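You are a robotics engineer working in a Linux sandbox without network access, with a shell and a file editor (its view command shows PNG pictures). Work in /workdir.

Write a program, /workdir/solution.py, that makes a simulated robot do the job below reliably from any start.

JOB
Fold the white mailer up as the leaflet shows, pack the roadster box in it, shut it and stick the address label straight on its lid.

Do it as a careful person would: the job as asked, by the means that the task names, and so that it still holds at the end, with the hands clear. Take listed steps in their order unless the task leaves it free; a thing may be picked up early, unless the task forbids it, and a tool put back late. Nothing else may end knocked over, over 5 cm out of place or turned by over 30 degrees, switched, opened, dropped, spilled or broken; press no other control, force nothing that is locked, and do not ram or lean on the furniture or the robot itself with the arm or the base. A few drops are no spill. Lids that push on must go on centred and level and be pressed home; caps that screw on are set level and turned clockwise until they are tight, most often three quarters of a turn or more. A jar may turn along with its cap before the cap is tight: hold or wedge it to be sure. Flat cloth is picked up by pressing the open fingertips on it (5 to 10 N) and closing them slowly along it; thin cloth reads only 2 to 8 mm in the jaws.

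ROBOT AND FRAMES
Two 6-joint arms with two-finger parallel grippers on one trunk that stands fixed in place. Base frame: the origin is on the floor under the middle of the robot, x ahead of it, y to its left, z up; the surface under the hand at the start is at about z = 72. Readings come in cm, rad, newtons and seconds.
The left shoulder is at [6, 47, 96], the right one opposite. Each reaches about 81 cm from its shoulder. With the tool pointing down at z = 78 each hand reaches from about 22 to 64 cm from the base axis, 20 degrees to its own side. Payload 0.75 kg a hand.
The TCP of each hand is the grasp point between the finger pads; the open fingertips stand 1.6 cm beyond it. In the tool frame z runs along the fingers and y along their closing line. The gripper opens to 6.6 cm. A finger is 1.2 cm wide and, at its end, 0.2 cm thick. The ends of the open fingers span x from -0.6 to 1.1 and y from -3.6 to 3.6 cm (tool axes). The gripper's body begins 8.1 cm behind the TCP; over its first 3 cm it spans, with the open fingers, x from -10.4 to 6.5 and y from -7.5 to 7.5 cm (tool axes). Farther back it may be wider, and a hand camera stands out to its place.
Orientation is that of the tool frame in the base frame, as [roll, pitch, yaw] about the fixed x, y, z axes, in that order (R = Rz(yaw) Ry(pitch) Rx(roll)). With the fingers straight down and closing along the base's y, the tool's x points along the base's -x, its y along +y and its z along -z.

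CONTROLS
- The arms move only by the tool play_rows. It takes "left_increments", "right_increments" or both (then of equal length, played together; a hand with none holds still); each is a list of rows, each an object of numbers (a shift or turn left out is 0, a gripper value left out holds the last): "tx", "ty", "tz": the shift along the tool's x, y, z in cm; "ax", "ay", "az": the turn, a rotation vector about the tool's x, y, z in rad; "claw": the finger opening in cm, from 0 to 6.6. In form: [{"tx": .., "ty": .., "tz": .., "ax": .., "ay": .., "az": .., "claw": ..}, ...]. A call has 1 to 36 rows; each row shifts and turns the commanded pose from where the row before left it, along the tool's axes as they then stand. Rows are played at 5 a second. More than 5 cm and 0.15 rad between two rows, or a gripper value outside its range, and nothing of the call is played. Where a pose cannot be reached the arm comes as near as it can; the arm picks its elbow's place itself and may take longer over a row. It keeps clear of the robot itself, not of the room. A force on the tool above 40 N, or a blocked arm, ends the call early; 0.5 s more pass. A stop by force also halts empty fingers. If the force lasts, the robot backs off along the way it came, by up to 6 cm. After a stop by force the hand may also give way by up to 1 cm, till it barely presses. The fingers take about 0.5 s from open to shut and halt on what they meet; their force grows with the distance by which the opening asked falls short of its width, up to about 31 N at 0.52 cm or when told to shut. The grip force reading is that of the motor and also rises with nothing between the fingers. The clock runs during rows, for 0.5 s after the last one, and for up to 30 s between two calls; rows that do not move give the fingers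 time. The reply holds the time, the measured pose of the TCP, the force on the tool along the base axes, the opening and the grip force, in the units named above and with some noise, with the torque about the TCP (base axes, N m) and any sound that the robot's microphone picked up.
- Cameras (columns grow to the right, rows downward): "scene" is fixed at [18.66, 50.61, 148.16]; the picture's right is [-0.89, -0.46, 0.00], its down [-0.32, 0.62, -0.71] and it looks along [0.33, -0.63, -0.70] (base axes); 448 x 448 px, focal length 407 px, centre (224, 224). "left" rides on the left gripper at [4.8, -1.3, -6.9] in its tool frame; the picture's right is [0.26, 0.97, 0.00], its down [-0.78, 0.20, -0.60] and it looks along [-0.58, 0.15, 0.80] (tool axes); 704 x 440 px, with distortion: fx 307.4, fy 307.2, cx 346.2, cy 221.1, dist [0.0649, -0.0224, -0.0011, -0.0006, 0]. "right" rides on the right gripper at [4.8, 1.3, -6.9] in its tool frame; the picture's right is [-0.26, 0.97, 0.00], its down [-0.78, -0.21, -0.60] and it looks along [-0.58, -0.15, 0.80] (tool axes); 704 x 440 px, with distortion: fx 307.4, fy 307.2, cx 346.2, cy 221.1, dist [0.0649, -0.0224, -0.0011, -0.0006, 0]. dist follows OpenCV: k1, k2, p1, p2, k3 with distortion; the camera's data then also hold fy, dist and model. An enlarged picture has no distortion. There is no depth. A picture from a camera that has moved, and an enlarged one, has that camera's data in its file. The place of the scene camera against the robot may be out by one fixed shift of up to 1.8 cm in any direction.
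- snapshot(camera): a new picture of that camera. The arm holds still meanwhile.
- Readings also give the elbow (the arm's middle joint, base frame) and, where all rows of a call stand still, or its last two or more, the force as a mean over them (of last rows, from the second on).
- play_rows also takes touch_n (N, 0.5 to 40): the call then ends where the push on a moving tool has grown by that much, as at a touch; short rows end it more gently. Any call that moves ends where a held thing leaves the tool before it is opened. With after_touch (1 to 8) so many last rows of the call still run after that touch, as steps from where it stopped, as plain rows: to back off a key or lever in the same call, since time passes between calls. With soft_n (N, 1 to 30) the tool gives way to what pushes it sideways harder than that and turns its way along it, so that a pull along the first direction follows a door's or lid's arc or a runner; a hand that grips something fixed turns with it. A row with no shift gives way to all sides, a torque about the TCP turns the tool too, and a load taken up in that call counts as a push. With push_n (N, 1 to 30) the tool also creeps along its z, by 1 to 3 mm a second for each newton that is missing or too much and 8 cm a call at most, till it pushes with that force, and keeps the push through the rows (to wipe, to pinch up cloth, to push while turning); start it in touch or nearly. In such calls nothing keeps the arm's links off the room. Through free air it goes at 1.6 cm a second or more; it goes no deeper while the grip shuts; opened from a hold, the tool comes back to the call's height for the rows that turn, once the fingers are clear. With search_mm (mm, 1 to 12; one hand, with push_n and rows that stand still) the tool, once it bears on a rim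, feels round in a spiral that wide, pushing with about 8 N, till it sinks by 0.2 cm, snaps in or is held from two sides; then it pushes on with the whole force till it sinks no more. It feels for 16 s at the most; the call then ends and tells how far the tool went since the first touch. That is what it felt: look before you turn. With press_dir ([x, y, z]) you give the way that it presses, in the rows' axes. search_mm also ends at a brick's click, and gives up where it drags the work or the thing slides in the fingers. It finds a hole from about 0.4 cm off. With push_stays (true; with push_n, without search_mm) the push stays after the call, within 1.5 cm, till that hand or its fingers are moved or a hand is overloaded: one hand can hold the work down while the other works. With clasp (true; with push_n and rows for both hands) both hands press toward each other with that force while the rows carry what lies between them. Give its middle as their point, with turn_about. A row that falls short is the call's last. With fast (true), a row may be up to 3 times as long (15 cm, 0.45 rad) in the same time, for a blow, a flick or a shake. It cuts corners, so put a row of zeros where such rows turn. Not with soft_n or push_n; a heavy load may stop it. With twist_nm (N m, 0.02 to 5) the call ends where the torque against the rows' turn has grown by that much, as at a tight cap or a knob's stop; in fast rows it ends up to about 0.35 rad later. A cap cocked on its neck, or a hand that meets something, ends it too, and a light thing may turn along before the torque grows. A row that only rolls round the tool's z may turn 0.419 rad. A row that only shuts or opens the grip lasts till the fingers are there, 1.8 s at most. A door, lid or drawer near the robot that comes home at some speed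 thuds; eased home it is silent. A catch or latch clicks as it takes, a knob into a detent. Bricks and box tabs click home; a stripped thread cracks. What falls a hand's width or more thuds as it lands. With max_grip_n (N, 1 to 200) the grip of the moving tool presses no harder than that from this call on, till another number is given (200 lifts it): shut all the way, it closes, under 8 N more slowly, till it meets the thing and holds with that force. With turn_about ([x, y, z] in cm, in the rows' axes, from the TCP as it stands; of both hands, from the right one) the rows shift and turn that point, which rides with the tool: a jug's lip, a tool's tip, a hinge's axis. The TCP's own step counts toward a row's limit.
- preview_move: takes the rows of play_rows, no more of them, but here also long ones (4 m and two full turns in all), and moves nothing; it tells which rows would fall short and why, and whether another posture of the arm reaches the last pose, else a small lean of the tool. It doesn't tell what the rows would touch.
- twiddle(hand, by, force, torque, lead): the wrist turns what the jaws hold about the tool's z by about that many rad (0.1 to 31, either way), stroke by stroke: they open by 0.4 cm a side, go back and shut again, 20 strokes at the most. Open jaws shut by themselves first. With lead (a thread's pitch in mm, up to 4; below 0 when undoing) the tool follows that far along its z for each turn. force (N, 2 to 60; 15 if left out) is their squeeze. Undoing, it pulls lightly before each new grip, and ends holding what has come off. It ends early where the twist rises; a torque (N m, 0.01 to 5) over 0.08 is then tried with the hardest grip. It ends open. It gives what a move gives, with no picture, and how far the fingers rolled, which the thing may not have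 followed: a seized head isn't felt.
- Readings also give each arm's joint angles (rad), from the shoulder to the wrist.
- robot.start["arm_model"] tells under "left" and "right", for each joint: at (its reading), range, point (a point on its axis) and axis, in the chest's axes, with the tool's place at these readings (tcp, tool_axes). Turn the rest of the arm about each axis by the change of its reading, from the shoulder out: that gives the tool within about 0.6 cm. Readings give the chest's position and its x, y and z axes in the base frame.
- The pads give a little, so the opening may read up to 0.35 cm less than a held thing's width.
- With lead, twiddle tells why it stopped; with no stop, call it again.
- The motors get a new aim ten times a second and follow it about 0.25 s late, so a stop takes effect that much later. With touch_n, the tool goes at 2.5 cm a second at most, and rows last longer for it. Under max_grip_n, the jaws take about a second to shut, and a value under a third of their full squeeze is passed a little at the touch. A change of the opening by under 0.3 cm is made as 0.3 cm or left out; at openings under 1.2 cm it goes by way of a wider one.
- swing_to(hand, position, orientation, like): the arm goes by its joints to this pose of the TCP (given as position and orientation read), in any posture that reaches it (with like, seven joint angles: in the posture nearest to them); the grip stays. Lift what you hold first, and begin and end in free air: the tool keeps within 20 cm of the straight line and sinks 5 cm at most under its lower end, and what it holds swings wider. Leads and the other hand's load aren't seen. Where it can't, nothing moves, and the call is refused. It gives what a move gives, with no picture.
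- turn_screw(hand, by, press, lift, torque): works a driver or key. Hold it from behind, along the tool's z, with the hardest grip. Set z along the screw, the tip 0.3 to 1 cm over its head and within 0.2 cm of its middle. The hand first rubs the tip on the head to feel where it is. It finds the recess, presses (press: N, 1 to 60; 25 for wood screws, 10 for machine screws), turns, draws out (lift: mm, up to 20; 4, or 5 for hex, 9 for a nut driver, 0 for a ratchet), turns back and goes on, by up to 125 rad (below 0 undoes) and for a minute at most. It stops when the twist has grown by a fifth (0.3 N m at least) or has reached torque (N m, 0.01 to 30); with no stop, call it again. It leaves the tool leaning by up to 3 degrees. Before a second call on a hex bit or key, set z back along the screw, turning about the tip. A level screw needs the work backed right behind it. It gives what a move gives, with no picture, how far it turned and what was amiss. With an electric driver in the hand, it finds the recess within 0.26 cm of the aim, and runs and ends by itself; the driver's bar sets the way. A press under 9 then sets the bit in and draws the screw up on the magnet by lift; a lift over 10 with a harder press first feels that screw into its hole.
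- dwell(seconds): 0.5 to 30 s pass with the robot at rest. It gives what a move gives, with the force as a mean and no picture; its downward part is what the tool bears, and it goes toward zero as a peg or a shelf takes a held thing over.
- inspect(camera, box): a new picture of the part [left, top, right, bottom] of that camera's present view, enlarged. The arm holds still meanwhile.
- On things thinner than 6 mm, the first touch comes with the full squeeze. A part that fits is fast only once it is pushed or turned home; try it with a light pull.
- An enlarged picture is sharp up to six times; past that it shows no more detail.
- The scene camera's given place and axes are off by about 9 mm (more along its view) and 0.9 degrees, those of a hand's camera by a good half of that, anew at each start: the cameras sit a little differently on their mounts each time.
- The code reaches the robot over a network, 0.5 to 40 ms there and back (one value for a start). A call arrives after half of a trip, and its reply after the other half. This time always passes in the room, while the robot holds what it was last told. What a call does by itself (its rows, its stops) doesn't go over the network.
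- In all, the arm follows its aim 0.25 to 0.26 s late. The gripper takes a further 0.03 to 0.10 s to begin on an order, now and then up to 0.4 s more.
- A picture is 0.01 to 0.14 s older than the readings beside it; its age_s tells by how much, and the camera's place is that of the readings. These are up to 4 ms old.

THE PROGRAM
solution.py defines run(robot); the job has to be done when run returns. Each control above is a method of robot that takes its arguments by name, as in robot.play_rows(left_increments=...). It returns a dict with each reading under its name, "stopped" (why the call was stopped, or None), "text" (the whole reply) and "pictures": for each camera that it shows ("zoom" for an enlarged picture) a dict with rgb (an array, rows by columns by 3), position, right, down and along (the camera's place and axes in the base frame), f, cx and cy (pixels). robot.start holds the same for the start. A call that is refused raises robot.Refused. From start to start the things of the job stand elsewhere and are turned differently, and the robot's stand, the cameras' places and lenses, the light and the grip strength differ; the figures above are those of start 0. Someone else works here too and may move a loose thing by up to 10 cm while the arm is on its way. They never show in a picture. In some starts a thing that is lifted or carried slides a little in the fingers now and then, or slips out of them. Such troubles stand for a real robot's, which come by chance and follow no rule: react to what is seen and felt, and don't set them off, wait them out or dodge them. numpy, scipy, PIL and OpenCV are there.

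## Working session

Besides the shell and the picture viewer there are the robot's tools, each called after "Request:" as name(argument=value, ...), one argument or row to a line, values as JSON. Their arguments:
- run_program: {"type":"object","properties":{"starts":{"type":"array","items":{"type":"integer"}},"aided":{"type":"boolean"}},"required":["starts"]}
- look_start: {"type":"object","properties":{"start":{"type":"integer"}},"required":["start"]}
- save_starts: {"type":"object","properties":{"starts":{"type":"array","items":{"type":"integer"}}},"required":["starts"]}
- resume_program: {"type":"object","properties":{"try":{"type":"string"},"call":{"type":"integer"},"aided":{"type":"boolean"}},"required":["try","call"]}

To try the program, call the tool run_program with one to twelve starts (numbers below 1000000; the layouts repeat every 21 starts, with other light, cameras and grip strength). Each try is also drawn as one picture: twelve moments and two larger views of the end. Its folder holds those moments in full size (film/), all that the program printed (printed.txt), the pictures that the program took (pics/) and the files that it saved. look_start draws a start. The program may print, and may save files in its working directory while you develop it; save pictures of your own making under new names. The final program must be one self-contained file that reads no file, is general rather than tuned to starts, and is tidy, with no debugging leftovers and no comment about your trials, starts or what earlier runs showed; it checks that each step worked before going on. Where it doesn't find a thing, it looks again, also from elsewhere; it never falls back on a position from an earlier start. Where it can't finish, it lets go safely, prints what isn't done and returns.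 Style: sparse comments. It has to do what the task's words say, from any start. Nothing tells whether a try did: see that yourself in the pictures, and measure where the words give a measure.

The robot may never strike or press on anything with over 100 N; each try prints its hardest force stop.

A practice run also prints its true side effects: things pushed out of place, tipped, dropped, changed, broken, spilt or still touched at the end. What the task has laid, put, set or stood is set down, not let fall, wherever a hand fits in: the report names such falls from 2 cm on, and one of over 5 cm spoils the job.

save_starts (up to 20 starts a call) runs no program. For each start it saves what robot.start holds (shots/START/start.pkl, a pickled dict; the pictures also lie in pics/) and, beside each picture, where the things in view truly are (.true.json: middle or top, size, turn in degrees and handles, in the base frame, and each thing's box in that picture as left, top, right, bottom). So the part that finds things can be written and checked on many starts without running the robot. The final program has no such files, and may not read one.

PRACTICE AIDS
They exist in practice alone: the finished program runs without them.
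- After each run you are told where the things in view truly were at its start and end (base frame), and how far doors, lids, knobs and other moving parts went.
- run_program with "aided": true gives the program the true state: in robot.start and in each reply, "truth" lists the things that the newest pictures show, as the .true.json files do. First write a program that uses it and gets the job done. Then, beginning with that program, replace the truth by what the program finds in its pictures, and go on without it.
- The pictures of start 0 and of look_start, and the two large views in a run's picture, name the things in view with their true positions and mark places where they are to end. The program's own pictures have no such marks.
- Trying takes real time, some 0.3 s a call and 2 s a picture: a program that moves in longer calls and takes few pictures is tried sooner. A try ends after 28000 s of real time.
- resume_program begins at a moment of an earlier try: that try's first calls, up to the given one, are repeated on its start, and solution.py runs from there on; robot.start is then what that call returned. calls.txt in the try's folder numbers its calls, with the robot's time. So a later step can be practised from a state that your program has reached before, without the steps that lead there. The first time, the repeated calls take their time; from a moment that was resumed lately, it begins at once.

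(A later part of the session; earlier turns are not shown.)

```bash
cd /workdir/dev; cat kin.py arm.py geo.py
```

```text
import numpy as np, cv2, json, pickle, time, re
from scipy.spatial.transform import Rotation as Rot
from PIL import Image
np.set_printoptions(precision=2, suppress=True, linewidth=200)

def C(a): return np.cos(np.radians(a))
def S(a): return np.sin(np.radians(a))
def rx(a): return np.array([[1, 0, 0], [0, C(a), -S(a)], [0, S(a), C(a)]])
def ry(a): return np.array([[C(a), 0, S(a)], [0, 1, 0], [-S(a), 0, C(a)]])
def rz(a): return np.array([[C(a), -S(a), 0], [S(a), C(a), 0], [0, 0, 1]])
def unit(v): v = np.array(v, float); return v / np.linalg.norm(v)
def frame(z, y):
    z = unit(z); y = np.array(y, float); y = unit(y - z * (y @ z))
    return np.column_stack([np.cross(y, z), y, z])
DOWN = frame([0, 0, -1], [0, 1, 0])
FLANGE = ry(-90) @ DOWN
SIDE = {"left": -1, "right": 1}
UPPER, BEND, FORE, HAND = np.hypot(30, 5.955), np.arctan2(5.955, 30), 30.0, 20.0
def shoulder(h): return np.array([6, -47 * SIDE[h], 96.0])
def links(h, q):
    """A point on each joint's axis, the axes, and the tool's axes."""
    s = SIDE[h]; d = np.degrees(q)
    Z = rz(s * d[0]); A = Z @ ry(d[1] + d[2] - 90); B = A @ rx(s * d[3]); D = B @ ry(d[4])
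    o = shoulder(h); e = o + UPPER * Z @ [np.sin(q[1] + BEND), 0, np.cos(q[1] + BEND)]; w = e + FORE * A[:, 0]
    return np.array([o, o, e, w, w, w]), np.array([s * Z[:, 2], Z[:, 1], Z[:, 1], s * A[:, 0], B[:, 1], s * D[:, 0]]), D @ rx(s * d[5]) @ FLANGE
def fk(h, q):
    at, _, R = links(h, q)
    return at[5] + HAND * R[:, 2], R
def wrap(a): return (a + np.pi) % (2 * np.pi) - np.pi
def ik(h, p, R, near):
    s = SIDE[h]
    w = p - HAND * R[:, 2] - shoulder(h)
    yaw = np.arctan2(w[1], w[0]); r = np.hypot(w[0], w[1]); D = np.hypot(r, w[2])
    if D > UPPER + FORE - 0.05: return None
    a = np.arccos((UPPER ** 2 + D * D - FORE ** 2) / (2 * UPPER * D)); b = np.arccos((FORE ** 2 + D * D - UPPER ** 2) / (2 * FORE * D))
    el = np.arctan2(w[2], r)
    q1 = np.pi / 2 - el - a - BEND; pitch = b - el
    W = (rz(np.degrees(yaw)) @ ry(np.degrees(pitch))).T @ R @ FLANGE.T
    best = None
    for k in (1, -1):
        q5 = k * np.arccos(np.clip(W[0, 0], -1, 1))
        q = np.array([s * yaw, q1, pitch + np.pi / 2 - q1, s * np.arctan2(k * W[1, 0], -k * W[2, 0]), q5, s * np.arctan2(k * W[0, 1], k * W[0, 2])])
        q[[3, 5]] = near[[3, 5]] + wrap(q[[3, 5]] - near[[3, 5]])
        if best is None or np.abs(q - near).sum() < np.abs(best - near).sum(): best = q
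    return best
def joints(r, h): return np.delete(np.array(r[h + "_joint angles"], float), 2)
def pose_of(r, h): return np.array(r[h + "_position"], float), Rot.from_euler("xyz", r[h + "_orientation"]).as_matrix()
def angle(R): return np.degrees(np.linalg.norm(Rot.from_matrix(R).as_rotvec()))

KEYS = ("tx", "ty", "tz", "ax", "ay", "az", "claw")
TIP = np.array([0.25, 0, 1.6])
def rv(x): return Rot.from_rotvec(x).as_matrix()
def log3(R): return Rot.from_matrix(R).as_rotvec()
STIFF = np.array([170, 330, 300, 35, 100, 35])
LIMITS = np.array([[-3.05, -1.81, .04, -3.05, -1.83, -3.05], [3.05, 1.22, 3.1, 3.05, 2.19, 3.05]])
ZERO = np.zeros(3)
def jac(h, q):
    at, axes, R = links(h, q)
    return np.cross(axes, at[5] + R @ (TIP + [0, 0, HAND]) - at).T / 100

class Arm:
    def __init__(s, h, start):
        s.h = h
        s.q = joints(start, h)
        s.cal = np.zeros(12)
        s.learnt = np.zeros((2, 6))
        s.read(start)
        s.cmd = pose_of(start, h); s.qc = s.q.copy(); s.qd = s.q.copy()
        s.claw = min(start[h + "_grip_width"], 6.6)
        s.goal = s.pose()
        s.run = np.zeros(6); s.f = ZERO; s.ff = np.zeros(6)
    def read(s, r):
        q = joints(r, s.h); q2 = ik(s.h, *pose_of(r, s.h), q)
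        s.q = q2 if q2 is not None and np.abs(q2 - q).max() < .01 else q
        s.force = np.array(r[s.h + "_force"]); s.width = r[s.h + "_grip_width"]
    def lag(s, q):
        """How far each joint comes to rest from its command after moving up (row 0) or down (row 1)."""
        at, axes, R = links(s.h, q)
        lever = lambda p, n: -np.cross(axes, p - at)[:, 2] * (np.arange(6) < n)
        load = .0981 * (.75 * lever(at[2], 2) + .4 * lever(at[3], 3) + .9 * lever(at[5] + R @ [-1, 0, 7], 6))
        sag = load * [0, .185, .11, .35, .38, .3]; band = np.abs(load) * [0, .1, .045, 0, 0, 0] + [.18, .5, .35, .1, .28, .15]
        return np.radians([sag - band, sag + band]) + s.learnt
    def learn(s):
        miss = s.q - s.qc - s.lag(s.q)
        for j in np.flatnonzero(np.abs(s.run) > .012):
            k = int(s.run[j] < 0); d = np.clip(miss[k, j], -.015, .015)
            s.learnt[k, j] += .3 * d
    def base(s):
        B = rv(s.cal[9:12]); c = np.array([35, 0, 72.])
        return B, c - B @ c + s.cal[6:9]
    def pose(s, q=None):
        p, R = fk(s.h, (s.q if q is None else q) + s.cal[:6]); B, t = s.base()
        return B @ (p + R @ TIP) + t, B @ R
    def solve(s, p, R, near):
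        B, t = s.base()
        q = ik(s.h, B.T @ (p - R @ TIP - t), B.T @ R, near + s.cal[:6])
        return None if q is None else q - s.cal[:6]

DATA = []
class Stopped(Exception): pass
class Rig:
    def __init__(s, robot):
        s.robot = robot; s.last = robot.start
        s.arm = {h: Arm(h, robot.start) for h in SIDE}
    def took(s, r):
        s.last = r
        for a in s.arm.values(): a.read(r)
        return r
    def move(s, speed=10., free=True, wait=0, carry=False, **kw):
        paths = {h: kw.pop(h) for h in SIDE if h in kw}
        n = max(len(p) for p in paths.values())
        pts = {h: [] for h in paths}; leg = []
        cur = {h: (*s.arm[h].goal, s.arm[h].claw, s.arm[h].f) for h in paths}
        for i in range(n):
            nxt = {}
            for h, path in paths.items():
                w = path[min(i, len(path) - 1)]
                nxt[h] = (np.array(w[0], float), cur[h][1] if len(w) < 2 or w[1] is None else w[1], cur[h][2] if len(w) < 3 or w[2] is None else w[2], ZERO if len(w) < 4 else np.array(w[3], float))
            m = max(1, *[int(np.ceil(max(np.linalg.norm(nxt[h][0] - cur[h][0]) / (speed / 5), angle(cur[h][1].T @ nxt[h][1]) / min(5.5, speed * .8), np.linalg.norm(nxt[h][3] - cur[h][3]) / max(4, speed)) - 1e-6)) for h in paths])
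            for h in paths:
                (p0, R0, c0, f0), (p1, R1, c1, f1) = cur[h], nxt[h]; d = log3(R0.T @ R1)
                pts[h] += [(p0 + (p1 - p0) * k / m, R0 @ rv(d * k / m), c0 + (c1 - c0) * k / m, f0 + (f1 - f0) * k / m) for k in range(1, m + 1)]
            cur = nxt; leg += [i] * m
        plan = {}
        for h in paths:
            a = s.arm[h]; q, e, run, ff = a.qd, a.qc - a.qd - a.ff, a.run.copy(), a.ff; plan[h] = [(a.cmd, a.claw)]
            for p, R, c, f in pts[h] + pts[h][-1:] * wait:
                q2 = a.solve(p, R, q)
                if q2 is None: raise RuntimeError(f"{h} cannot reach {p}")
                ff2 = jac(h, q2 + a.cal[:6]).T @ f / STIFF
                d = q2 - q + (ff2 - ff) * (np.abs(ff2) > np.abs(ff)); q, ff = q2, ff2
                run = np.where(d * run < -1e-12, d, run + d); lag = a.lag(q)
                e = e + np.clip(np.where(run > 0, -lag[0], -lag[1]) - e, -.03, .03) * np.clip(np.abs(run) / .003, 0, 1)
                plan[h].append((fk(h, q + e + ff), c))
            pts[h] = plan[h][-1][0], q, q + e + ff, (p, R), c, run, f, ff
        rows = {h: [] for h in paths}; leg += leg[-1:] * wait; legs = []
        for i in range(1, len(plan[h])):
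            step = {h: (plan[h][i - 1][0][1].T @ (plan[h][i][0][0] - plan[h][i - 1][0][0]), log3(plan[h][i - 1][0][1].T @ plan[h][i][0][1])) for h in paths}
            n = 1 + int(max(max(np.linalg.norm(t) / 4.8, np.linalg.norm(w) / .14) for t, w in step.values()))
            legs += [leg[i - 1]] * n
            for h, (t, w) in step.items():
                rows[h] += [dict(zip(KEYS, map(float, [*(rv(-w * k / n) @ t / n), *(w / n), np.clip(plan[h][i][1], 0, 6.6)]))) for k in range(n)]
        for i in range(0, len(rows[h]), 36):
            r = s.took(s.robot.play_rows(**{h + "_increments": rows[h][i:i + 36] for h in rows}, **kw))
            if r["stopped"]:
                if carry or "left the tool" not in r["stopped"]: raise Stopped(r["stopped"])
                print("slip", r["stopped"]); row = re.search(r"row (\d+)", r["stopped"]); k = legs[min(i + int(row[1]) - 1, len(legs) - 1)] if row else -1
                for h, a in s.arm.items():
                    goal, f = a.goal, a.f; s.sync(h)
                    if h not in paths: s.move(**{h: [(*goal, None, f)]}, free=False, speed=5)
                return s.move(speed, free, wait, **{h: p[min(k, len(p) - 1):] for h, p in paths.items()}, **kw)
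        for h in paths:
            a = s.arm[h]; a.cmd, a.qd, a.qc, a.goal, a.claw, a.run, a.f, a.ff = pts[h]
            if np.linalg.norm(a.pose()[0] - a.goal[0]) > (1.5 if free else 3.5): raise Stopped(f"the {h} hand did not get there ")
            if free and not a.f.any():
                DATA.append((h, a.qc.copy(), a.q.copy(), a.run.copy(), a.qd.copy(), a.force.copy(), speed)); a.learn()
    def touch(s, h, way, most, force=3., speed=1.5):
        """Moves straight on till the tool meets something, and tells whether it did."""
        a = s.arm[h]; p, R = a.cmd; n = int(np.ceil(most * 5 / speed))
        r = s.took(s.robot.play_rows(**{h + "_increments": [dict(zip(KEYS, map(float, R.T @ way * most / n)))] * n}, touch_n=force))
        if r["stopped"] and "as was asked" not in r["stopped"]: raise Stopped(r["stopped"])
        a.run = a.q - a.qd; a.qd = a.q.copy(); a.goal = a.pose()
        a.qc = a.q - np.where(a.run > 0, *a.lag(a.q)); a.cmd = fk(h, a.qc)
        return bool(r["stopped"])
    def jaws(s, h, claw, rows=3, **kw):
        s.arm[h].claw = claw
        s.took(s.robot.play_rows(**{h + "_increments": [dict(claw=claw)] * rows}, **kw))
        return s.arm[h].width
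    def aloft(s, h, p, R):
        """The same tool pose, high enough for the wrist to turn freely."""
        w = p - 21.6 * R[:, 2] - shoulder(h); up = max(0, 10 - w[2])
        flat = w * [1, 1, 0]; most = np.sqrt(57 ** 2 - (w[2] + up) ** 2)
        return p + up * np.array([0, 0, 1]) - flat * max(0, 1 - most / np.linalg.norm(flat)), R
    def goto(s, h, path, speed=20, then=()):
        """Up, over by the joints, and down along the path."""
        a = s.arm[h]; top = s.aloft(h, *a.goal)
        if np.linalg.norm(top[0] - a.goal[0]) > 2: s.swing_joints(h, s.follow(h, a.q, [a.goal, top])[-1])
        top = s.aloft(h, *path[0][:2]); Q = s.follow(h, s.posture(h, [*path, *then]), [path[0], top])
        s.swing_joints(h, Q[-1])
        if len(path[0]) > 2 and path[0][2] is not None and abs(path[0][2] - a.claw) > .05: s.jaws(h, path[0][2], 1, max_grip_n=200)
        s.swing_joints(h, Q[0]); a.goal = path[0][:2]
        if path[1:]: s.move(**{h: path[1:]}, speed=speed)
    def follow(s, h, q, poses):
        Q = [q]
        for (p0, R, *_), (p1, *_) in zip(poses, poses[1:]):
            for k in np.linspace(0, 1, 9)[1:]:
                q = s.arm[h].solve(p0 + (p1 - p0) * k, R, Q[-1])
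                if q is None: raise Stopped(f"{h} cannot reach {p1}")
                Q.append(np.clip(q, LIMITS[0] + .05, LIMITS[1] - .05))
        return Q
    def posture(s, h, poses):
        """The joint angles for the first pose from which the arm follows all the others best."""
        a = s.arm[h]; best = None
        for near in ([0, 0, 0, 0, 1, 0], [0, 0, 0, 1.5, 1, 0], [0, 0, 0, -1.5, 1, 0], [0, 0, 0, 0, -1, 0], [0, 0, 0, 2.5, 1, -2.5], [0, 0, 0, -2.5, 1, 2.5], [0, 0, 0, 1.5, -1, 2], [0, 0, 0, -1.5, -1, -2]):
            Q = [np.array(near, float)]
            for p, R2, *_ in poses:
                R = R if R2 is None else R2; q = a.solve(p, R, Q[-1])
                if q is None: raise Stopped(f"{h} cannot reach {p}")
                if len(Q) == 1: q[[3, 5]] = wrap(q[[3, 5]])
                Q.append(q)
            Q = np.array(Q[1:]); top = np.abs(Q).max(0)
            cost = top[3] * 1.2 + top[5] * .3 + (Q[0, 4] < 0) * 1.5 + 100 * np.maximum(0, np.maximum(LIMITS[0] + .15 - Q, Q - LIMITS[1] + .15)).max()
            if best is None or cost < best[0]: best = cost, Q[0]
        return best[1]
    def swing(s, h, p, R, claw=None, f=None, then=()):
        s.swing_joints(h, s.posture(h, [(p, R), *then])); s.arm[h].goal = p, R
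        if claw is not None: s.arm[h].claw = claw
    def swing_joints(s, h, q):
        a = s.arm[h]; run = q - a.q; lag = a.lag(q); qc = q - np.where(run > 0, lag[0], lag[1]); cmd = fk(h, qc)
        r = s.took(s.robot.swing_to(hand=h, position=cmd[0].tolist(), orientation=Rot.from_matrix(cmd[1]).as_euler("xyz").tolist(), like=np.insert(qc, 2, 0).tolist()))
        if r["stopped"]: raise Stopped(r["stopped"])
        a.cmd, a.qc, a.qd, a.run, a.goal, a.f, a.ff = cmd, qc, q, run, a.pose(q), ZERO, np.zeros(6)
        DATA.append((h, a.qc.copy(), a.q.copy(), a.run.copy(), a.qd.copy(), a.force.copy(), -1))
    def sync(s, h): s.swing_joints(h, s.arm[h].q.copy())

U, V, UP = np.eye(3)
HANDS = {1: "right", -1: "left"}
def tool(back, cam):
    """Tool axes from the way toward the wrist and the side on which the camera rides."""
    z = -unit(back); x = unit(cam - z * (np.dot(cam, z)))
    return np.column_stack([x, np.cross(z, x), z])
def lean(by, az):
    """Tool leaning by so many degrees toward an azimuth (from +u, toward +v), camera underneath."""
    d = np.array([C(az), S(az), 0])
    return tool(S(by) * d + C(by) * UP, d - UP * 1e-3 if by < 80 else -UP)
def mirror(R):
    return np.diag([-1., 1, 1]) @ R @ np.diag([1., -1, 1])
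class Side:
    """Mailer coordinates for one hand, mirrored for the left one."""
    def __init__(s, M, sign): s.R, s.t = M; s.sign = sign; s.h = HANDS[sign]; s.m = np.array([sign, 1, 1.])
    def __call__(s, p, R=None, claw=None, f=ZERO):
        if R is not None: R = s.R @ (R if s.sign > 0 else mirror(R))
        return s.R @ (s.m * p) + s.t, R, claw, s.R @ (s.m * f)
def tipat(p, R, w, side):
    """Where the middle between the tips has to be for the finger on that side to have its tip at p."""
    y = R[:, 1] * np.sign(R[:, 1] @ side)
    return np.array(p, float) - y * w / 2
def low(R):
    """How far the lowest corner of a fingertip lies under its middle."""
    return .6 * abs(R[2, 0])
```

```bash
cd /workdir/dev; cat card.py dbg.py mk.sh show.sh sheet.py off.py
```

```text
T = .28
def both(half): return half + [(-u, v) for u, v in half[::-1]]
PANELS = {"base": (None, None, None, both([(8.83, -5.26), (8.83, 5.26)])),
          "FW": ("base", -5.26, -U, both([(0, -8.92), (.54, -9.06), (.93, -9.46), (1.08, -10), (8.5, -10), (8.5, -5.26)])[:-1]),
          "BW": ("base", 5.26, U, both([(8.5, 5.26), (8.5, 10.07)])),
          "LID": ("BW", 10.07, U, both([(7.71, 10.07), (7.71, 20.22)])),
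          "TF": ("LID", 20.22, U, both([(7.18, 20.22), (7.18, 22.3), (6.9, 23.32), (6.1, 24.05), (5.1, 24.3)]))}
for sign, side in ((1, "R"), (-1, "L")):
    for name, parent, at, outline in (
            ("FE", "FW", 8.5, [(8.5, -9.8), (10.8, -9.62), (13.17, -8.17), (13.17, -5.87), (12.75, -5.5), (8.5, -5.5)]),
            ("BE", "BW", 8.5, [(8.5, 5.5), (12.75, 5.5), (13.17, 5.87), (13.17, 8.17), (10.8, 9.6), (8.5, 9.78)]),
            ("LW", "LID", 7.71, [(7.71, 10.26), (8.55, 10.48), (9.28, 11.02), (9.93, 11.82), (11.48, 14.6), (11.48, 18.13), (7.71, 19.47)]),
            ("OW", "base", 8.83, [(8.83, -5.3), (13.63, -5.3), (13.63, 5.3), (8.83, 5.3)]),
            ("WT", side + "OW", 13.63, [(13.63, -4.9), (14.31, -4.9), (14.31, 4.9), (13.63, 4.9)]),
            ("IW", side + "WT", 14.31, [(14.31, -4.9), (18.68, -4.6), (18.68, 4.6), (14.31, 4.9)])):
        PANELS[side + name] = (parent, sign * at, -sign * V, [(sign * u, v) for u, v in outline[::sign]])
def placed(folds):
    """Each panel's turn and shift from the flat blank, for the given fold angles."""
    out = {"base": (np.eye(3), ZERO)}
    for name, (parent, at, axis, _) in list(PANELS.items())[1:]:
        R, t = out[parent]; c = np.abs(np.cross(UP, axis)) * at + UP * T / 2; Q = rv(axis * np.radians(folds.get(name, 0)))
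        out[name] = R @ Q, R @ (c - Q @ c) + t
    return out
def spot(folds, name, u, v, z=0):
    R, t = placed(folds)[name]
    return R @ [u, v, z] + t
def _fill(outline, step=.5):
    P = np.array(outline, np.float32); G = np.stack(np.meshgrid(*[np.arange(a, b, step) for a, b in zip(P.min(0), P.max(0))]), -1).reshape(-1, 2)
    G = [p for p in G if cv2.pointPolygonTest(P, tuple(map(float, p)), False) > 0] + [a + (b - a) * k for a, b in zip(P, np.roll(P, 1, 0)) for k in np.arange(0, 1, step / np.linalg.norm(b - a))]
    return np.c_[G, np.full(len(G), T / 2)]
FILL = {n: _fill(p[3]) for n, p in PANELS.items()}

SHORT = lambda n: "".join(w[0] for w in n.replace("white mailer ", "").split()).upper() if n not in ("white mailer lid",) else "LID"
class Dbg:
    def __init__(s, g):
        s.g = g; s.n = 0; s.T = {}; s.sc = g.robot.start["pictures"].get("scene"); s.note(g.robot.start)
    def note(s, r):
        new = {t["name"]: t for t in r.get("truth", [])}; s.T.update(new)
        return " ".join(f"{SHORT(n)}={t['now']:.0f}" for n, t in sorted(new.items()) if "now" in t and abs(t["now"]) > .5) + (f" M={new['white mailer']['centre']} {new['white mailer']['yaw']} t{new['white mailer']['tilt']}" if "white mailer" in new else "")
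    def M(s):
        m = s.T["white mailer"]; return rz(m["yaw"]), np.array([*m["centre"][:2], 72.0])
    def shot(s, tag, cam="scene", at=None, w=60):
        if cam == "scene":
            if s.sc is None: s.sc = s.g.robot.snapshot(camera="scene")["pictures"]["scene"]
            P = s.M()[1] + [0, 0, 3] if at is None else at
            d = P - s.sc["position"]; c = np.array([d @ s.sc["right"], d @ s.sc["down"]]) / (d @ s.sc["along"]) * s.sc["f"] + 224
            c = np.clip(c, w, 448 - w)
            r = s.g.robot.inspect(camera="scene", box=[int(c[0] - w), int(c[1] - w), int(c[0] + w), int(c[1] + w)]); im = r["pictures"]["zoom"]["rgb"]
        else:
            r = s.g.robot.snapshot(camera=cam); im = r["pictures"][cam]["rgb"]
        im = np.ascontiguousarray(im).copy(); cv2.putText(im, f"{s.n} {tag}", (5, 20), 0, .7, (255, 255, 0), 2)
        Image.fromarray(im).save(f"d{s.n:03d}.png"); print(f"[{s.n}] {tag}:", s.note(r)); s.n += 1
    def at(s, h, tag=""):
        a = s.g.arm[h]; R, t = s.M(); p = a.pose()[0]
        print("   ", tag, h[0], "tip", R.T @ (p - t), "err", R.T @ (p - a.goal[0]), "F", (R.T @ a.force).round(1), "w", a.width)
CAL8 = dict(left=[1.44, .62, -.49, -5.93, -.56, .87, -.56, -.6, -.06, .37, -.78, -.65], right=[-.46, -.58, .65, 1.17, .74, -1.32, .53, -.02, .07, -.18, -.02, -.01])
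def cal8(g):
    for h, c in CAL8.items():
        c = np.array(c); c[:6] = np.radians(c[:6]); c[9:] = np.radians(c[9:]); g.arm[h].cal = c; g.arm[h].goal = g.arm[h].pose()
_log = open("log.txt", "w", buffering=1)
_print = print
def print(*a, **k): _print(*a, **k, file=_log)
def _box(lo, hi, st=1.5):
    ax = [np.linspace(a, b, max(2, int((b - a) / st) + 2)) for a, b in zip(lo, hi)]
    return np.stack(np.meshgrid(*ax), -1).reshape(-1, 3)
BODY = np.vstack([_box([-2.3, -7.5, -10.5], [2.3, 7.5, -8.3]), _box([-3.2, -4, -12.7], [3.2, 4, -8.3]), _box([3, -3, -11], [6.3, 3, -7.5]), _box([-11.2, -2.5, -14.7], [-3, 2.5, -10.7]), _box([-3.5, -3.5, -23], [3.5, 3.5, -12.7])])
def cloud(p, R, w):
    f = [[sx * min(.6 + .33 * s_, 2.7), sy * (w / 2 + t * min(.2 + .42 * s_, 2.5)), -s_] for s_ in np.arange(0, 8.4, .7) for sx in (-1, 0, 1) for sy in (-1, 1) for t in (0, 1)]
    return np.vstack([BODY, f]) @ R.T + p
def gap(g, h, path):
    from scipy.spatial import cKDTree
    o = g.arm["left" if h == "right" else "right"]; T = cKDTree(cloud(*o.goal, o.claw)); a = g.arm[h]; R, c = a.goal[1], a.claw; d = []; z = []; q = a.qd; Q = []; ob = []; sx = 99
    for w in path:
        R = R if len(w) < 2 or w[1] is None else w[1]; c = c if len(w) < 3 or w[2] is None else w[2]
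        P = cloud(w[0], R, c); d.append(T.query(P)[0].min()); sx = min(sx, P[P[:, 2] < 84, 0].min(initial=99) - 18); z.append(P[:len(BODY), 2].min() - 72); ob.append(np.linalg.norm(np.maximum(np.abs((P - [57.1, -33.7, 75.7]) @ rz(-79)) - [5.5, 6, 3.7], 0), axis=1).min()); q = a.solve(w[0], R, q); Q.append(q)
        if q is None: return f"unreachable {w[0]}"
    Q = np.array(Q)
    return f"stand {sx:.1f} gap {min(d):.1f} body z {min(z):.1f} feeder {min(ob):.1f} q4..6 {Q[:, 3:].min(0).round(1)} {Q[:, 3:].max(0).round(1)}"
def clear(p, R, w, folds, other=None, skip=()):
    from scipy.spatial import cKDTree
    P = cloud(np.array(p, float), R, w); B, F = P[:len(BODY)], P[len(BODY):]; out = []
    for X, tag, lim in ((B, "body", 2), (F, "fing", .7)):
        T_ = cKDTree(X); D = {n: T_.query(FILL[n] @ Q.T + t)[0].min() for n, (Q, t) in placed(folds).items() if n not in skip}
        out.append(tag + " " + " ".join(f"{n}={x:.1f}" for n, x in D.items() if x < lim))
    return f"z {B[:, 2].min():.1f} " + " | ".join(out) + (f" | other {cKDTree(cloud(*other)).query(P)[0].min():.1f}" if other else "")
def rep(g, m, side, tag):
    a = g.arm[m.h]; p, Q = a.pose(); y = Q[:, 1] * np.sign(Q[:, 1] @ (m.R @ (m.m * side)))
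    print("   ", tag, m.m * (m.R.T @ (p + y * a.width / 2 - m.t)), (m.m * (m.R.T @ np.array(g.last.get(m.h + "_mean force", a.force)))).round(1), a.width)
class Count:
    def __init__(s, robot): s.r = robot; s.n = 0; s.seen = set(); s.start = robot.start; s.Refused = robot.Refused
    def __getattr__(s, k):
        def call(**kw):
            r = getattr(s.r, k)(**kw); s.n += 1
            t = [l for l in r["text"].split("\n") if l and "joints allow" not in l and not re.match(r"(t|left_|right_|chest|truth|scene|zoom|left|right)[a-z_ ]*:", l)]
            if t and k not in ("inspect", "snapshot") and " ".join(t) not in s.seen: s.seen.add(" ".join(t)); print("  !", k, " ".join(t)[:400])
            return r
        return call
def stages(g, d, *steps):
    on = RESUME is None; marks = {}
    for name, f in steps:
        on = on or name == RESUME["name"]
        if not on: continue
        marks[name] = dict(name=name, n=g.robot.n, arms={h: dict(a.__dict__) for h, a in g.arm.items()}, T=dict(d.T), sc={k: v for k, v in d.sc.items() if k != "rgb"}, keep=dict(d.keep))
        marks[name] = pickle.loads(pickle.dumps(marks[name])); pickle.dump(marks, open("marks.pkl", "wb")); print(f"== {name} @{g.robot.n}")
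        f()
def run(robot):
    g = Rig(Count(robot)); cal8(g); d = Dbg(g); d.keep = {}
    if RESUME:
        for h, a in g.arm.items(): a.__dict__.update(RESUME["arms"][h])
        d.T, d.sc, g.robot.n, d.keep = RESUME["T"], RESUME["sc"], RESUME["n"], RESUME["keep"]
    try: go(g, d)
    except Stopped as e:
        print("STOPPED", e)
        for h in SIDE: d.at(h)
        d.shot("stop"); d.shot("stop", cam="left"); d.shot("stop", cam="right")
    finally: pickle.dump(DATA, open("data.pkl", "wb"))
#!/bin/bash
cd /workdir/dev; cat kin.py arm.py geo.py card.py dbg.py "$@" > ../solution.py
python3 - <<'P'
import os,glob,pickle,base64
f=os.environ.get("FROM")
if f:
    n,name=f.split(":"); d=glob.glob(f"/workdir/runs/{int(n):03d}_*")[0]; m=pickle.load(open(d+"/marks.pkl","rb"))[name]
    t=f"RESUME = pickle.loads(__import__('base64').b64decode({base64.b64encode(pickle.dumps(m))!r}))\n"; print("try",os.path.basename(d),"call",m["n"])
else: t="RESUME = None\n"
open("/workdir/solution.py","a").write(t)
P
python3 -m py_compile ../solution.py
#!/bin/bash
cd /workdir; d=$(ls -d runs/* | tail -1); cat $d/log.txt; python3 dev/sheet.py - "${1:--}" ${2:-250}
import sys,glob
from PIL import Image
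runs=sorted(glob.glob('/workdir/runs/*'))
d=runs[-1] if len(sys.argv)<2 or sys.argv[1]=='-' else glob.glob(f'/workdir/runs/{int(sys.argv[1]):03d}_*')[0]
fs=sorted(glob.glob(d+'/d[0-9]*.png'))
if len(sys.argv)>2 and sys.argv[2]!='-': fs=[fs[i] for i in eval('list('+sys.argv[2]+')') if i<len(fs)]
H=int(sys.argv[3]) if len(sys.argv)>3 else 300
ims=[Image.open(f) for f in fs]; ims=[i.resize((int(i.width*H/i.height),H),Image.LANCZOS) for i in ims]
x=y=0;pos=[]
for i in ims:
    if x+i.width>1500: x=0;y+=H
    pos.append((x,y));x+=i.width
W=Image.new('RGB',(max(p[0]+i.width for p,i in zip(pos,ims)),y+H))
for p,i in zip(pos,ims): W.paste(i,p)
W.save('/workdir/v/a.png'); print(d,W.size)
import os,builtins
os.chdir('/tmp')
for f in "kin arm geo card dbg ops0 ops1 ops2".split(): exec(open(f'/workdir/dev/{f}.py').read())
print=builtins.print
```

```bash
cd /workdir/dev; cat ops0.py ops1.py ops2.py e6.py e9.py
```

```text
def home(g, *hands):
    for h in hands: g.goto(h, [(np.array([30, -32 * SIDE[h], 93.]), DOWN)])
def approach(g, m, p, R, w, back=4, up=4):
    h = m.h
    p = np.array(p, float); hi = p - R[:, 2] * back; hi2 = hi + UP * up
    g.goto(h, [m(hi2, R, w), m(hi, R), m(p, R)], 12)
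def hover(g, m, u, v, by=35, az=0, w=6.6):
    R = lean(by, az); p = np.array([u, v, .28 + low(R)])
    approach(g, m, p + UP, R, w, 0, 6)
def press(g, h, force=23):
    g.sync(h); p = g.arm[h].goal[0] * [1, 1, 0] + UP * (72.28 + low(g.arm[h].goal[1]))
    g.move(**{h: [(p,), (p, None, None, -force * UP)]}, speed=4, free=False)
def unhold(g, h):
    a = g.arm[h]; p, R = a.pose()
    g.move(**{h: [(p + 3 * UP, R), (p + 11 * UP, R)]}, speed=20)
def leave(g, h, by=6, up=10):
    p, R = g.arm[h].goal
    g.move(**{h: [(p - R[:, 2] * by,), (p - R[:, 2] * by + up * UP,)]}, speed=15)
def wallpt(sv, u, r, a, off=0):
    return np.array([u, sv * (5.26 + r * C(a) + off * S(a)), .14 + r * S(a) - off * C(a)])
def about(axis, a): return rv(unit(axis) * np.radians(a))
def turned(p, R, centre, axis, a):
    Q = about(axis, a); return Q @ (np.array(p, float) - centre) + centre, Q @ R
def shut(g, h, at, force=200):
    g.arm[h].claw = 0
    g.move(**{h: [at]}, speed=2, free=False, wait=3, max_grip_n=9)
    g.move(**{h: [at]}, free=False, wait=2, max_grip_n=force)
def pry(g, d, m, o, E, n, path, cam, tilt=8, G=6, w=5.5, speed=5, hold=None):
    h = m.h; E = np.array([*E, 0.]); arm = g.arm[h]
    R = tool(C(tilt) * UP + S(tilt) * n, cam)
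    approach(g, m, tipat(E + n * .5 + UP * .9, R, w, n), R, w, 0); print(gap(g, h, [arm.goal]))
    if not g.touch(h, -UP, 2): print("no table")
    rep(g, m, n, f"land"); p = arm.goal[0]; out = m(n)[0] - m(ZERO)[0]
    (hold or press)(g, o.h, 20); d.at(o.h, "holder")
    F = -G * out
    g.jaws(h, w - 1.2, 2); rep(g, m, n, f"push")
    g.move(**{h: [(p, None, None, F - 2 * UP)]}, speed=3, free=False); rep(g, m, n, f"load")
    g.move(**{h: [(p + m(x)[0] - m(ZERO)[0], None, None, F + UP) for x in path]}, speed=speed, free=False); rep(g, m, n, f"lift")
def rod(g, d, m, o, sv, top, then=()):
    h = m.h; arm = g.arm[h]
    pry(g, d, m, o, (13.17, 6.9 * sv), U, [4.67 * np.array([C(a) - 1, 0, S(a)]) for a in (13, 26, 40)], -V)
    d.shot('pried', at=m([10, 7 * sv, 0])[0], w=50)
    p = arm.goal[0]; out = m(U)[0] - m(ZERO)[0]
    arm.claw = 6.6; g.move(**{h: [(p + out + UP,), (p + 3 * out + 3 * UP,)]}, max_grip_n=200, free=False)
    R = tool([C(33), 0, S(33)], -V)
    def at(p, f=ZERO): return m(tipat(p, R, 6.6, -UP), R, 6.6, f)
    def arc(a, F=0, u=7.3):
        r = np.interp(a, [10, 35], [3.5, 3.9])
        return at(wallpt(sv, u, r, a, .14) + [0, sv * .6, 0], F * np.array([0, -sv * S(a), C(a)]))
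    g.goto(h, [at([16, sv * 8.4, 4])], then=then); g.move(**{h: [at([14.3, sv * 8.5, .8])]}, speed=8)
    g.move(**{h: [at([13.3, sv * 8.6, .55]), at([11, sv * 9.3, .5])]}, speed=4); rep(g, m, -UP, "low")
    path = [at([9, sv * 9.3, .5]), arc(11, 4, 8.5), arc(16, 6, 7.8), arc(22, 7, 7)] + [arc(a, 7) for a in np.linspace(35, top, 4)]; print(gap(g, h, path))
    g.move(**{h: path}, speed=4, free=False); d.at(h); d.shot("rod", w=90)
    if then: return
    g.move(**{h: [arc(a) for a in np.linspace(top, top / 2 - 8, 4)[1:]]}, speed=6, free=False)
    leave(g, h, 7, 5)
def front(g, d, m, o, to):
    h = m.h; arm = g.arm[h]; hinge = np.array([8.5, -5.26, .14])
    R = tool(UP, -U); p = np.array([10.3, -5.26, 1.9])
    def edge(a, w, z=None): return m([10.3, -5.3 - 4.5 * C(a) + w / 2, z or max(.8, 4.5 * S(a) - 2.3)], R, w)
    g.goto(h, [edge(0, 4.8, 7)])
    g.move(**{h: [edge(0, 4.8, .9)]}, speed=7)
    g.move(**{h: [edge(a, 4.8) for a in (35, 48, 60, 72)]}, speed=3, free=False); d.shot("arc", cam=h)
    shut(g, h, m(p, R, 0)); d.at(h); d.shot("pinched", cam=h)
    unhold(g, o.h); home(g, o.h); d.shot("free")
    def at(m, a): return m(*turned(p - UP * .5 * min(1, max(a, 0) / 20), R, hinge, -U, a), 0)
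    g.move(**{h: [at(m, a) for a in (10, 20, 30, 40, 48)]}, speed=5, free=False); d.at(h); d.shot(f"over", at=m(hinge)[0], w=70)
    g.took(g.robot.dwell(seconds=25))
    g.move(**{h: [at(m, a) for a in (40, 25, 10, -5)]}, speed=7, free=False)
    g.move(**{h: [at(Side(to, m.sign), -5)]}, speed=5, free=False)
    arm.claw = 4; g.move(**{h: [arm.goal[:1]]}, free=False, wait=2); leave(g, h, 6, 3); d.shot("done", cam=h)
def back(g, d, m, o):
    h = m.h; arm = g.arm[h]; hinge = np.array([0, 5.26, .14])
    rod(g, d, m, o, 1, 64); d.shot("left", w=70, at=m([8, 7, 3])[0])
def back2(g, d, m, o):
    h = m.h; arm = g.arm[h]; hinge = np.array([0, 5.26, .14])
    R = tool([.35, -.25, 1], -U); n = np.array([0, -S(28), C(28)]); p = np.array([12.3, 6.3, .55])
    g.goto(h, [m(p + 6 * n, R, 0)]); print(gap(g, h, [m(p, R, 0)]))
    g.move(**{h: [m(p + 2.5 * n), m(p), m(p, None, None, -4 * UP)]}, speed=5, free=False, wait=5); d.at(h); d.shot("press", w=70, at=m([8, 7, 3])[0])
    g.move(**{h: [m(p + 4 * n), m(p + 4 * n + [4, 0, 4])]}, speed=15); d.shot("flat", w=70, at=m([8, 7, 3])[0])
    def pose(a, lid=None, drift=0, off=0, w=6.6, u=6.5, F=0, tilt=30, raised=0):
        lid = a if lid is None else lid
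        rad = np.array([0, C(lid), S(lid)]); nrm = np.array([0, -S(lid), C(lid)])
        R = tool(C(tilt) * (C(raised) * U + S(raised) * nrm) + S(tilt) * rad, -rad)
        return m(tipat(hinge + U * u - V * drift + 4.81 * np.array([0, C(a), S(a)]) + rad * 5.7 - nrm * (off + .14), R, w, -nrm), R, w, F * nrm - UP * np.interp(a, [90, 110], [0, 9]))
    over = [(75, 75, .4), (90, 90, 1.1), (105, 105, 2), (115, 115, 2.8), (125, 123, 3.3), (135, 128, 3.4), (141, 125, 3.4)]
    path = [pose(15, off=1.6, u=13.5, raised=33), pose(15, off=1.6, u=10, raised=33), pose(20, off=.5, u=7.5, raised=28), pose(35, u=6.5, raised=14, F=1), pose(50, F=2), pose(60, w=2.5, F=2)]
    g.goto(h, path[:1], then=path + [pose(*x) for x in over]); print(gap(g, h, path))
    for x in path[1:]: g.move(**{h: [x]}, speed=7, free=False); d.at(h)
    d.shot("out", w=90)
    shut(g, h, pose(62, None, 0, -.14, 0)); d.at(h); d.shot("pinched", cam=h)
    if arm.width < .08: raise Stopped("missed")
    unhold(g, o.h); home(g, o.h); d.shot("free", w=90)
    for A in (over[:3], over[3:4], over[4:5], over[5:6], over[6:]):
        path = [pose(*a, -.14, 0) for a in A]; print(gap(g, h, path))
        g.move(**{h: path}, speed=6, free=False); d.at(h); d.shot(f"{A[-1]}", w=90)
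    g.took(g.robot.dwell(seconds=25))
    for a in ((138, 100, 3.4), (135, 85, 3.4), (105, 70, 2.5), (82, 68, 2)): g.move(**{h: [pose(*a, -.14, 0)]}, speed=8, free=False); d.at(h); d.shot("back", w=90)
    arm.claw = 4; g.move(**{h: [arm.goal[:1]]}, free=False, wait=2); leave(g, h, 8, 3); d.shot("done", cam=h); home(g, h); d.shot("done", w=90)
def finger(R, w, side, depth=8):
    """Points along the edges of one finger (or both, for side None), from the middle between the tips."""
    ks = (-1, 1) if side is None else (np.sign(R[:, 1] @ side),)
    return np.array([[x * min(.6 + .33 * s, 2.7), k * (w / 2 + (min(.2 + .42 * s, 2.5) if t else .085 * s)), -s] for k in ks for s in np.arange(0, depth, .15) for x in (-1, 0, 1) for t in (0, 1)]) @ R.T
def against(folds, name, u, v, R, w=0, side=None, depth=4):
    """Where the tool has to be for a finger to bear on a panel's outer face with its tip over (u, v)."""
    Q, t = placed(folds)[name]; tip = ZERO if side is None else -tipat(ZERO, R, w, side)
    P = (finger(R, w, side, depth) - tip) @ Q + [u, v, 0]; outline = np.array(PANELS[name][3], np.float32)
    on = [p[2] for p in P if cv2.pointPolygonTest(outline, (float(p[0]), float(p[1])), False) >= 0]
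    return Q @ [u, v, -max(on, default=0)] + t - tip
def hold(g, d, m, to=None):
    h = m.h; R = tool([S(25), 0, C(25)], -U); p = np.array([3.2, -5.26, 1.8])
    def edge(a, w, z=None): return m([3.2 + ((z or 1.8) - 1.8) * .47, -5.4 - 4.74 * C(a) + w / 2, z or 1.8], R, w)
    g.goto(h, [edge(50, 5, 8)]); g.move(**{h: [edge(50, 5)]}, speed=8)
    g.move(**{h: [edge(a, 4) for a in (70, 84)]}, speed=3, free=False)
    shut(g, h, m(p, R, 0)); d.at(h)
    if to: g.move(**{h: [Side(to, m.sign)(p, R)]}, speed=5, free=False)
def bear(g, h, force=15):
    g.sync(h); p = g.arm[h].goal[0]
    g.move(**{h: [(p, None, None, -force * UP)]}, speed=4, free=False)
def ear(g, d, m, sv):
    h = m.h; name = "RBE" if sv > 0 else "RFE"; wall = "BW" if sv > 0 else "FW"; w = 5.5 if sv > 0 else 0
    def at(e, a, rho=3, up=0):
        R = tool([np.interp(e, [10, 100], [.42, .1]), np.interp(e, [10, 100], [0, -.1]), 1] if sv > 0 else [.1, 0, 1], -U)
        return m(against({wall: a if sv > 0 else 90, name: e}, name, 8.5 + rho, sv * 7.5, R, w, V if w else None) - R[:, 2] * up, R, w)
    path = [at(-15, 74, 3.3), at(10, 82), at(35, 86), at(60, 88), at(80, 88), at(100, 88), at(120, 88), at(132, 88), at(144, 88)]
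    g.goto(h, [at(-15, 74, 3.8, 6)], then=path); print(gap(g, h, path))
    g.move(**{h: path[:1]}, speed=10); g.move(**{h: path[1:]}, speed=6, free=False); d.at(h); d.shot("ear", w=70)
    g.took(g.robot.dwell(seconds=12))
    g.move(**{h: [at(125, 88, 3.3), at(100, 86, 3.7), at(65, 82, 4), at(62, 82, 4, 6)]}, speed=8, free=False); d.shot("rest", w=70)
def flap(a, top): return dict(ROW=a, RWT=min(top * .7, 60 + top / 6), RIW=top - min(top * .7, 60 + top / 6))
def pryflap(g, d, m, o):
    h = m.h; E = np.array([18.68, -.8, 0])
    pry(g, d, m, o, E[:2], U, [spot(flap(*x), "RIW", *E) - E for x in ((0, 13), (0, 26), (3, 38), (8, 46))], V, hold=bear)
    d.shot('pried', at=m([12, 0, 0])[0], w=50)
    p = g.arm[h].goal[0]; out = m(U)[0] - m(ZERO)[0]
    g.move(**{h: [(p + 2 * out + UP,), (p + 5 * out + 2 * UP,)]}, max_grip_n=200, free=False); d.shot("rest", at=m([12, 0, 0])[0], w=50)
def roll(g, d, m):
    h = m.h; arm = g.arm[h]
    def tilt(by): return tool([S(by), -.1, C(by)], V)
    def edge(a, top, out=0):
        R = tilt(12); return m(spot(flap(a, top), "RIW", 18.68, 0, .1) + R[:, 2] * 1.1 + U * (.62 + out), R, 0)
    def at(a, top, by, w=0, rho=3.2):
        R = tilt(by)
        return m(against(flap(a, top), "RIW", 14.31 + rho, 0, R, w, -U if w else None, .4), R, w)
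    up = [[edge(2, 18), edge(8, 30)], [edge(20, 40), edge(36, 48)], [at(55, 54, 12), at(72, 56, 12)]]
    over = [[at(84, 60, 10, 2), at(90, 68, 8, 4)], [at(92, 80, 4, 4.6), at(92, 95, 2, 4.6)], [at(92, 115, 2, 4.3), at(92, 135, 2, 3.5)], [at(91, 150, 2, 2.8), at(90, 165, 1, 1.9)]]
    g.goto(h, [m([21, 0, 3], tilt(12), 0)], then=sum(up + over, [])); print(gap(g, h, sum(up + over, [])))
    g.move(**{h: [m([20.3, 0, .3]), m([19.3, 0, .3])]}, speed=4, free=False); d.at(h); d.shot("under", at=m([12, 0, 0])[0], w=50)
    for x in up + over: g.move(**{h: x}, speed=5, free=False); d.at(h); d.shot("roll", at=m([8, 0, 3])[0], w=50)
    d.shot("roll", cam=h)
    shut(g, h, m([8.49, 0, 1.7], tilt(0), 0), 20); d.at(h); d.shot("shut", at=m([8, 0, 3])[0], w=50)
    arm.claw = 3; g.move(**{h: [arm.goal[:1]]}, free=False, wait=2, max_grip_n=200); leave(g, h, 6, 3); d.shot("done", cam=h); d.shot("done", w=70)
def go(g, d):
    L = lambda: Side(d.M(), -1); Rr = lambda: Side(d.M(), 1)
    def a():
        home(g, "left", "right"); d.shot("start")
        hover(g, L(), 0, 0, 35, 0, 6.6); print(g.arm["left"].q)
        rod(g, d, Rr(), L(), -1, 88); d.shot("up", w=90)
    def b():
        front(g, d, Rr(), L(), (rz(-95), np.array([33, -4, 72.]))); home(g, "right"); d.shot("front up")
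    def c():
        hover(g, L(), 0, 1.3, 30, 0, 6.6); print(g.arm["left"].q)
        back(g, d, Rr(), L())
    def slide():
        a = g.arm["left"]; p, R = a.goal
        g.move(left=[(p, R, None, -14 * UP), (p + [3, 5.5, 0], rz(4) @ R, None, -14 * UP), (p + [3, 5.5, 0], rz(4) @ R, None, -20 * UP)], speed=4, free=False); d.at("left"); d.shot("slid")
    stages(g, d, ("rod", a), ("pinch", b), ("lid", c), ("lid2", slide), ("lid3", lambda: back2(g, d, Rr(), L())), ("ears", lambda: 0))
def go(g, d):
    L = lambda: Side(d.M(), -1); Rr = lambda: Side(d.M(), 1)
    def held():
        hold(g, d, L(), (rz(-90), np.array([37, 0, 72.]))); bear(g, "left"); d.at("left"); d.shot("hold")
    def ears(m, o): ear(g, d, m, 1); ear(g, d, m, -1)
    stages(g, d, ("ears", held), ("ears2", lambda: ears(Rr(), L())), ("pry", lambda: pryflap(g, d, Rr(), L())), ("roll", lambda: roll(g, d, Rr())), ("left", lambda: 0))
```

```bash
cd /workdir; cat runs/061_*/log.txt; python3 dev/sheet.py 61 "[8,9,10,11,12,13,14,15,16,17]" 330
```

```text
== ears @122
     l tip [-3.26 -5.31  1.85] err [-0.06 -0.05  0.05] F [ 1.2  1.5 -0.4] w 0.17
     l tip [-1.82 -2.11  1.81] err [-0.16  0.08 -0.04] F [ 4.7  2.7 16.3] w 0.17
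[0] hold: BW=73 FW=90 LBE=-1 LID=-16 RBE=7 RFE=5 RWT=1 M=[36.9, 0.2, 72.2] -90.0 t0
== ears2 @133
stand 9.8 gap 1.9 body z 7.4 feeder 7.1 q4..6 [-0.   0.5  1.8] [0.6 0.7 2.5]
     r tip [6.84 0.05 2.24] err [0.13 0.08 0.04] F [ 5.9 -3.8  3.1] w 5.49
[1] ear: BW=82 FW=90 LBE=-1 LID=-17 RBE=140 RFE=5 RWT=1 M=[36.9, 0.2, 72.2] -90.0 t0
[2] rest: BW=73 FW=90 LBE=-1 RBE=82 RFE=5 RWT=1 M=[36.8, 0.2, 72.2] -90.0 t0
stand 4.3 gap 2.0 body z 10.1 feeder 15.8 q4..6 [0.1 0.6 2.4] [0.1 0.8 2.5]
     r tip [ 6.98 -2.2   2.38] err [0.15 0.15 0.  ] F [ 7.  -3.1  2. ] w 0.0
[3] ear: BW=73 FW=91 LBE=-1 LID=-17 RBE=82 RFE=137 RWT=1 M=[36.8, 0.3, 72.2] -90.0 t0
[4] rest: BW=73 FW=91 LBE=-1 LID=-17 RBE=82 RFE=82 RWT=1 M=[36.8, 0.3, 72.2] -90.0 t0
== pry @152
stand 6.8 gap 10.6 body z 8.3 feeder 12.2 q4..6 [ 0.2  0.6 -2.5] [ 0.2  0.6 -2.5]
  ! play_rows stopped in row 5 (right hand): the force on the tool changed by as much as was asked; the commanded pose now lies on the row's line, as far along as the tool got
    land [19.24 -0.84  0.22] [ 1.9 -3.   0.5] 5.49
    holder l tip [-3.27 -5.21  1.75] err [-0.04  0.02 -0.04] F [ 9.   5.6 19.4] w 0.17
    push [18.82 -0.74  0.29] [ 2.1 -0.4 -0.1] 4.34
    load [18.65 -0.58  0.46] [12.3 -2.6  0.5] 4.44
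    lift [15.71 -0.47  6.24] [ 2.7 -0.5 -4.1] 4.34
[5] pried: BW=73 FW=91 LBE=-1 RBE=82 RFE=82 RIW=15 ROW=18 RWT=30 M=[36.8, 0.6, 72.2] -89.0 t0
[6] rest: BW=73 FW=91 LBE=-1 LID=-17 RBE=82 RFE=82 RIW=1 ROW=2 RWT=9 M=[36.8, 0.6, 72.2] -89.0 t0
== roll @166
stand 6.7 gap 0.6 body z 7.2 feeder 10.0 q4..6 [-0.1  0.4 -2.7] [ 0.2  0.9 -2.1]
     r tip [19.4  -0.06  0.23] err [ 0.1  -0.06 -0.07] F [ 4.2 -4.1  2.2] w 0.0
[7] under: BW=73 FW=91 LBE=-1 RBE=82 RFE=82 RIW=1 ROW=2 RWT=9 M=[36.8, 0.6, 72.2] -89.0 t0
     r tip [18.28 -0.05  2.68] err [ 0.24 -0.16 -0.05] F [ 3.3 -2.3 -3.1] w 0.0
[8] roll: BW=73 FW=91 LBE=-1 RBE=82 RFE=82 RIW=8 ROW=8 RWT=20 M=[36.8, 0.6, 72.2] -89.0 t0
     r tip [14.03  0.03  6.94] err [ 0.19 -0.08  0.07] F [ 2.8 -2.  -3.4] w 0.0
[9] roll: BW=73 FW=90 LBE=-1 LID=-17 RBE=82 RFE=83 RIW=15 ROW=31 RWT=38 M=[36.8, 0.6, 72.1] -89.0 t0
     r tip [8.43 0.18 8.12] err [0.08 0.18 0.06] F [ 5.7 -3.9  1.5] w 0.0
[10] roll: BW=73 FW=90 LBE=-1 LID=-17 RBE=82 RFE=88 RIW=13 ROW=68 RWT=47 M=[36.8, 0.7, 72.1] -89.0 t0
     r tip [7.44 0.18 6.93] err [-0.1   0.18  0.38] F [ 5.4 -3.2  3.5] w 4.03
[11] roll: BW=73 FW=90 LBE=-1 LID=-17 RBE=94 RFE=90 RIW=14 ROW=90 RWT=50 M=[36.8, 0.7, 72.2] -89.0 t0
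     r tip [7.11 0.17 5.24] err [-0.12  0.17  0.32] F [ 4.6 -2.8  3.6] w 4.62
[12] roll: BW=73 FW=90 LBE=-1 LID=-17 RBE=99 RFE=90 RIW=30 ROW=90 RWT=64 M=[36.8, 0.7, 72.2] -89.0 t0
     r tip [7.28 0.14 3.22] err [-0.24  0.14  0.49] F [-2.4  1.6  6.1] w 3.53
[13] roll: BW=73 FW=90 LBE=-1 LID=-17 RBE=95 RFE=90 RIW=79 ROW=90 RWT=52 M=[36.8, 0.7, 72.1] -89.0 t0
     r tip [7.91 0.18 2.86] err [-0.31  0.18  0.96] F [ 3.9 -3.6 17.4] w 2.1
[14] roll: BW=74 FW=90 LBE=-1 LID=-17 RBE=89 RFE=89 RIW=108 ROW=89 RWT=44 M=[36.8, 0.7, 72.1] -89.0 t0
[15] roll: BW=74 FW=90 LBE=-1 LFE=-1 RBE=89 RFE=89 RIW=108 ROW=89 RWT=44 M=[36.8, 0.7, 72.1] -89.0 t0
     r tip [7.96 0.18 2.84] err [-0.63  0.18  1.14] F [ 6.3 -6.5 14.3] w 1.99
[16] shut: BW=75 FW=90 LBE=-1 LFE=-1 RBE=89 RFE=89 RIW=112 ROW=89 RWT=42 M=[36.8, 0.7, 72.1] -89.0 t0
[17] done: BW=76 FW=91 LBE=-1 LID=-17 RBE=82 RFE=87 RIW=64 ROW=50 RWT=31 M=[36.7, 0.6, 72.2] -90.0 t0
[18] done: BW=76 FW=91 LBE=-1 LID=-17 RBE=82 RFE=87 RIW=64 ROW=50 RWT=31 M=[36.7, 0.6, 72.2] -90.0 t0
== left @194
/workdir/runs/061_start8 (1386, 990)
```

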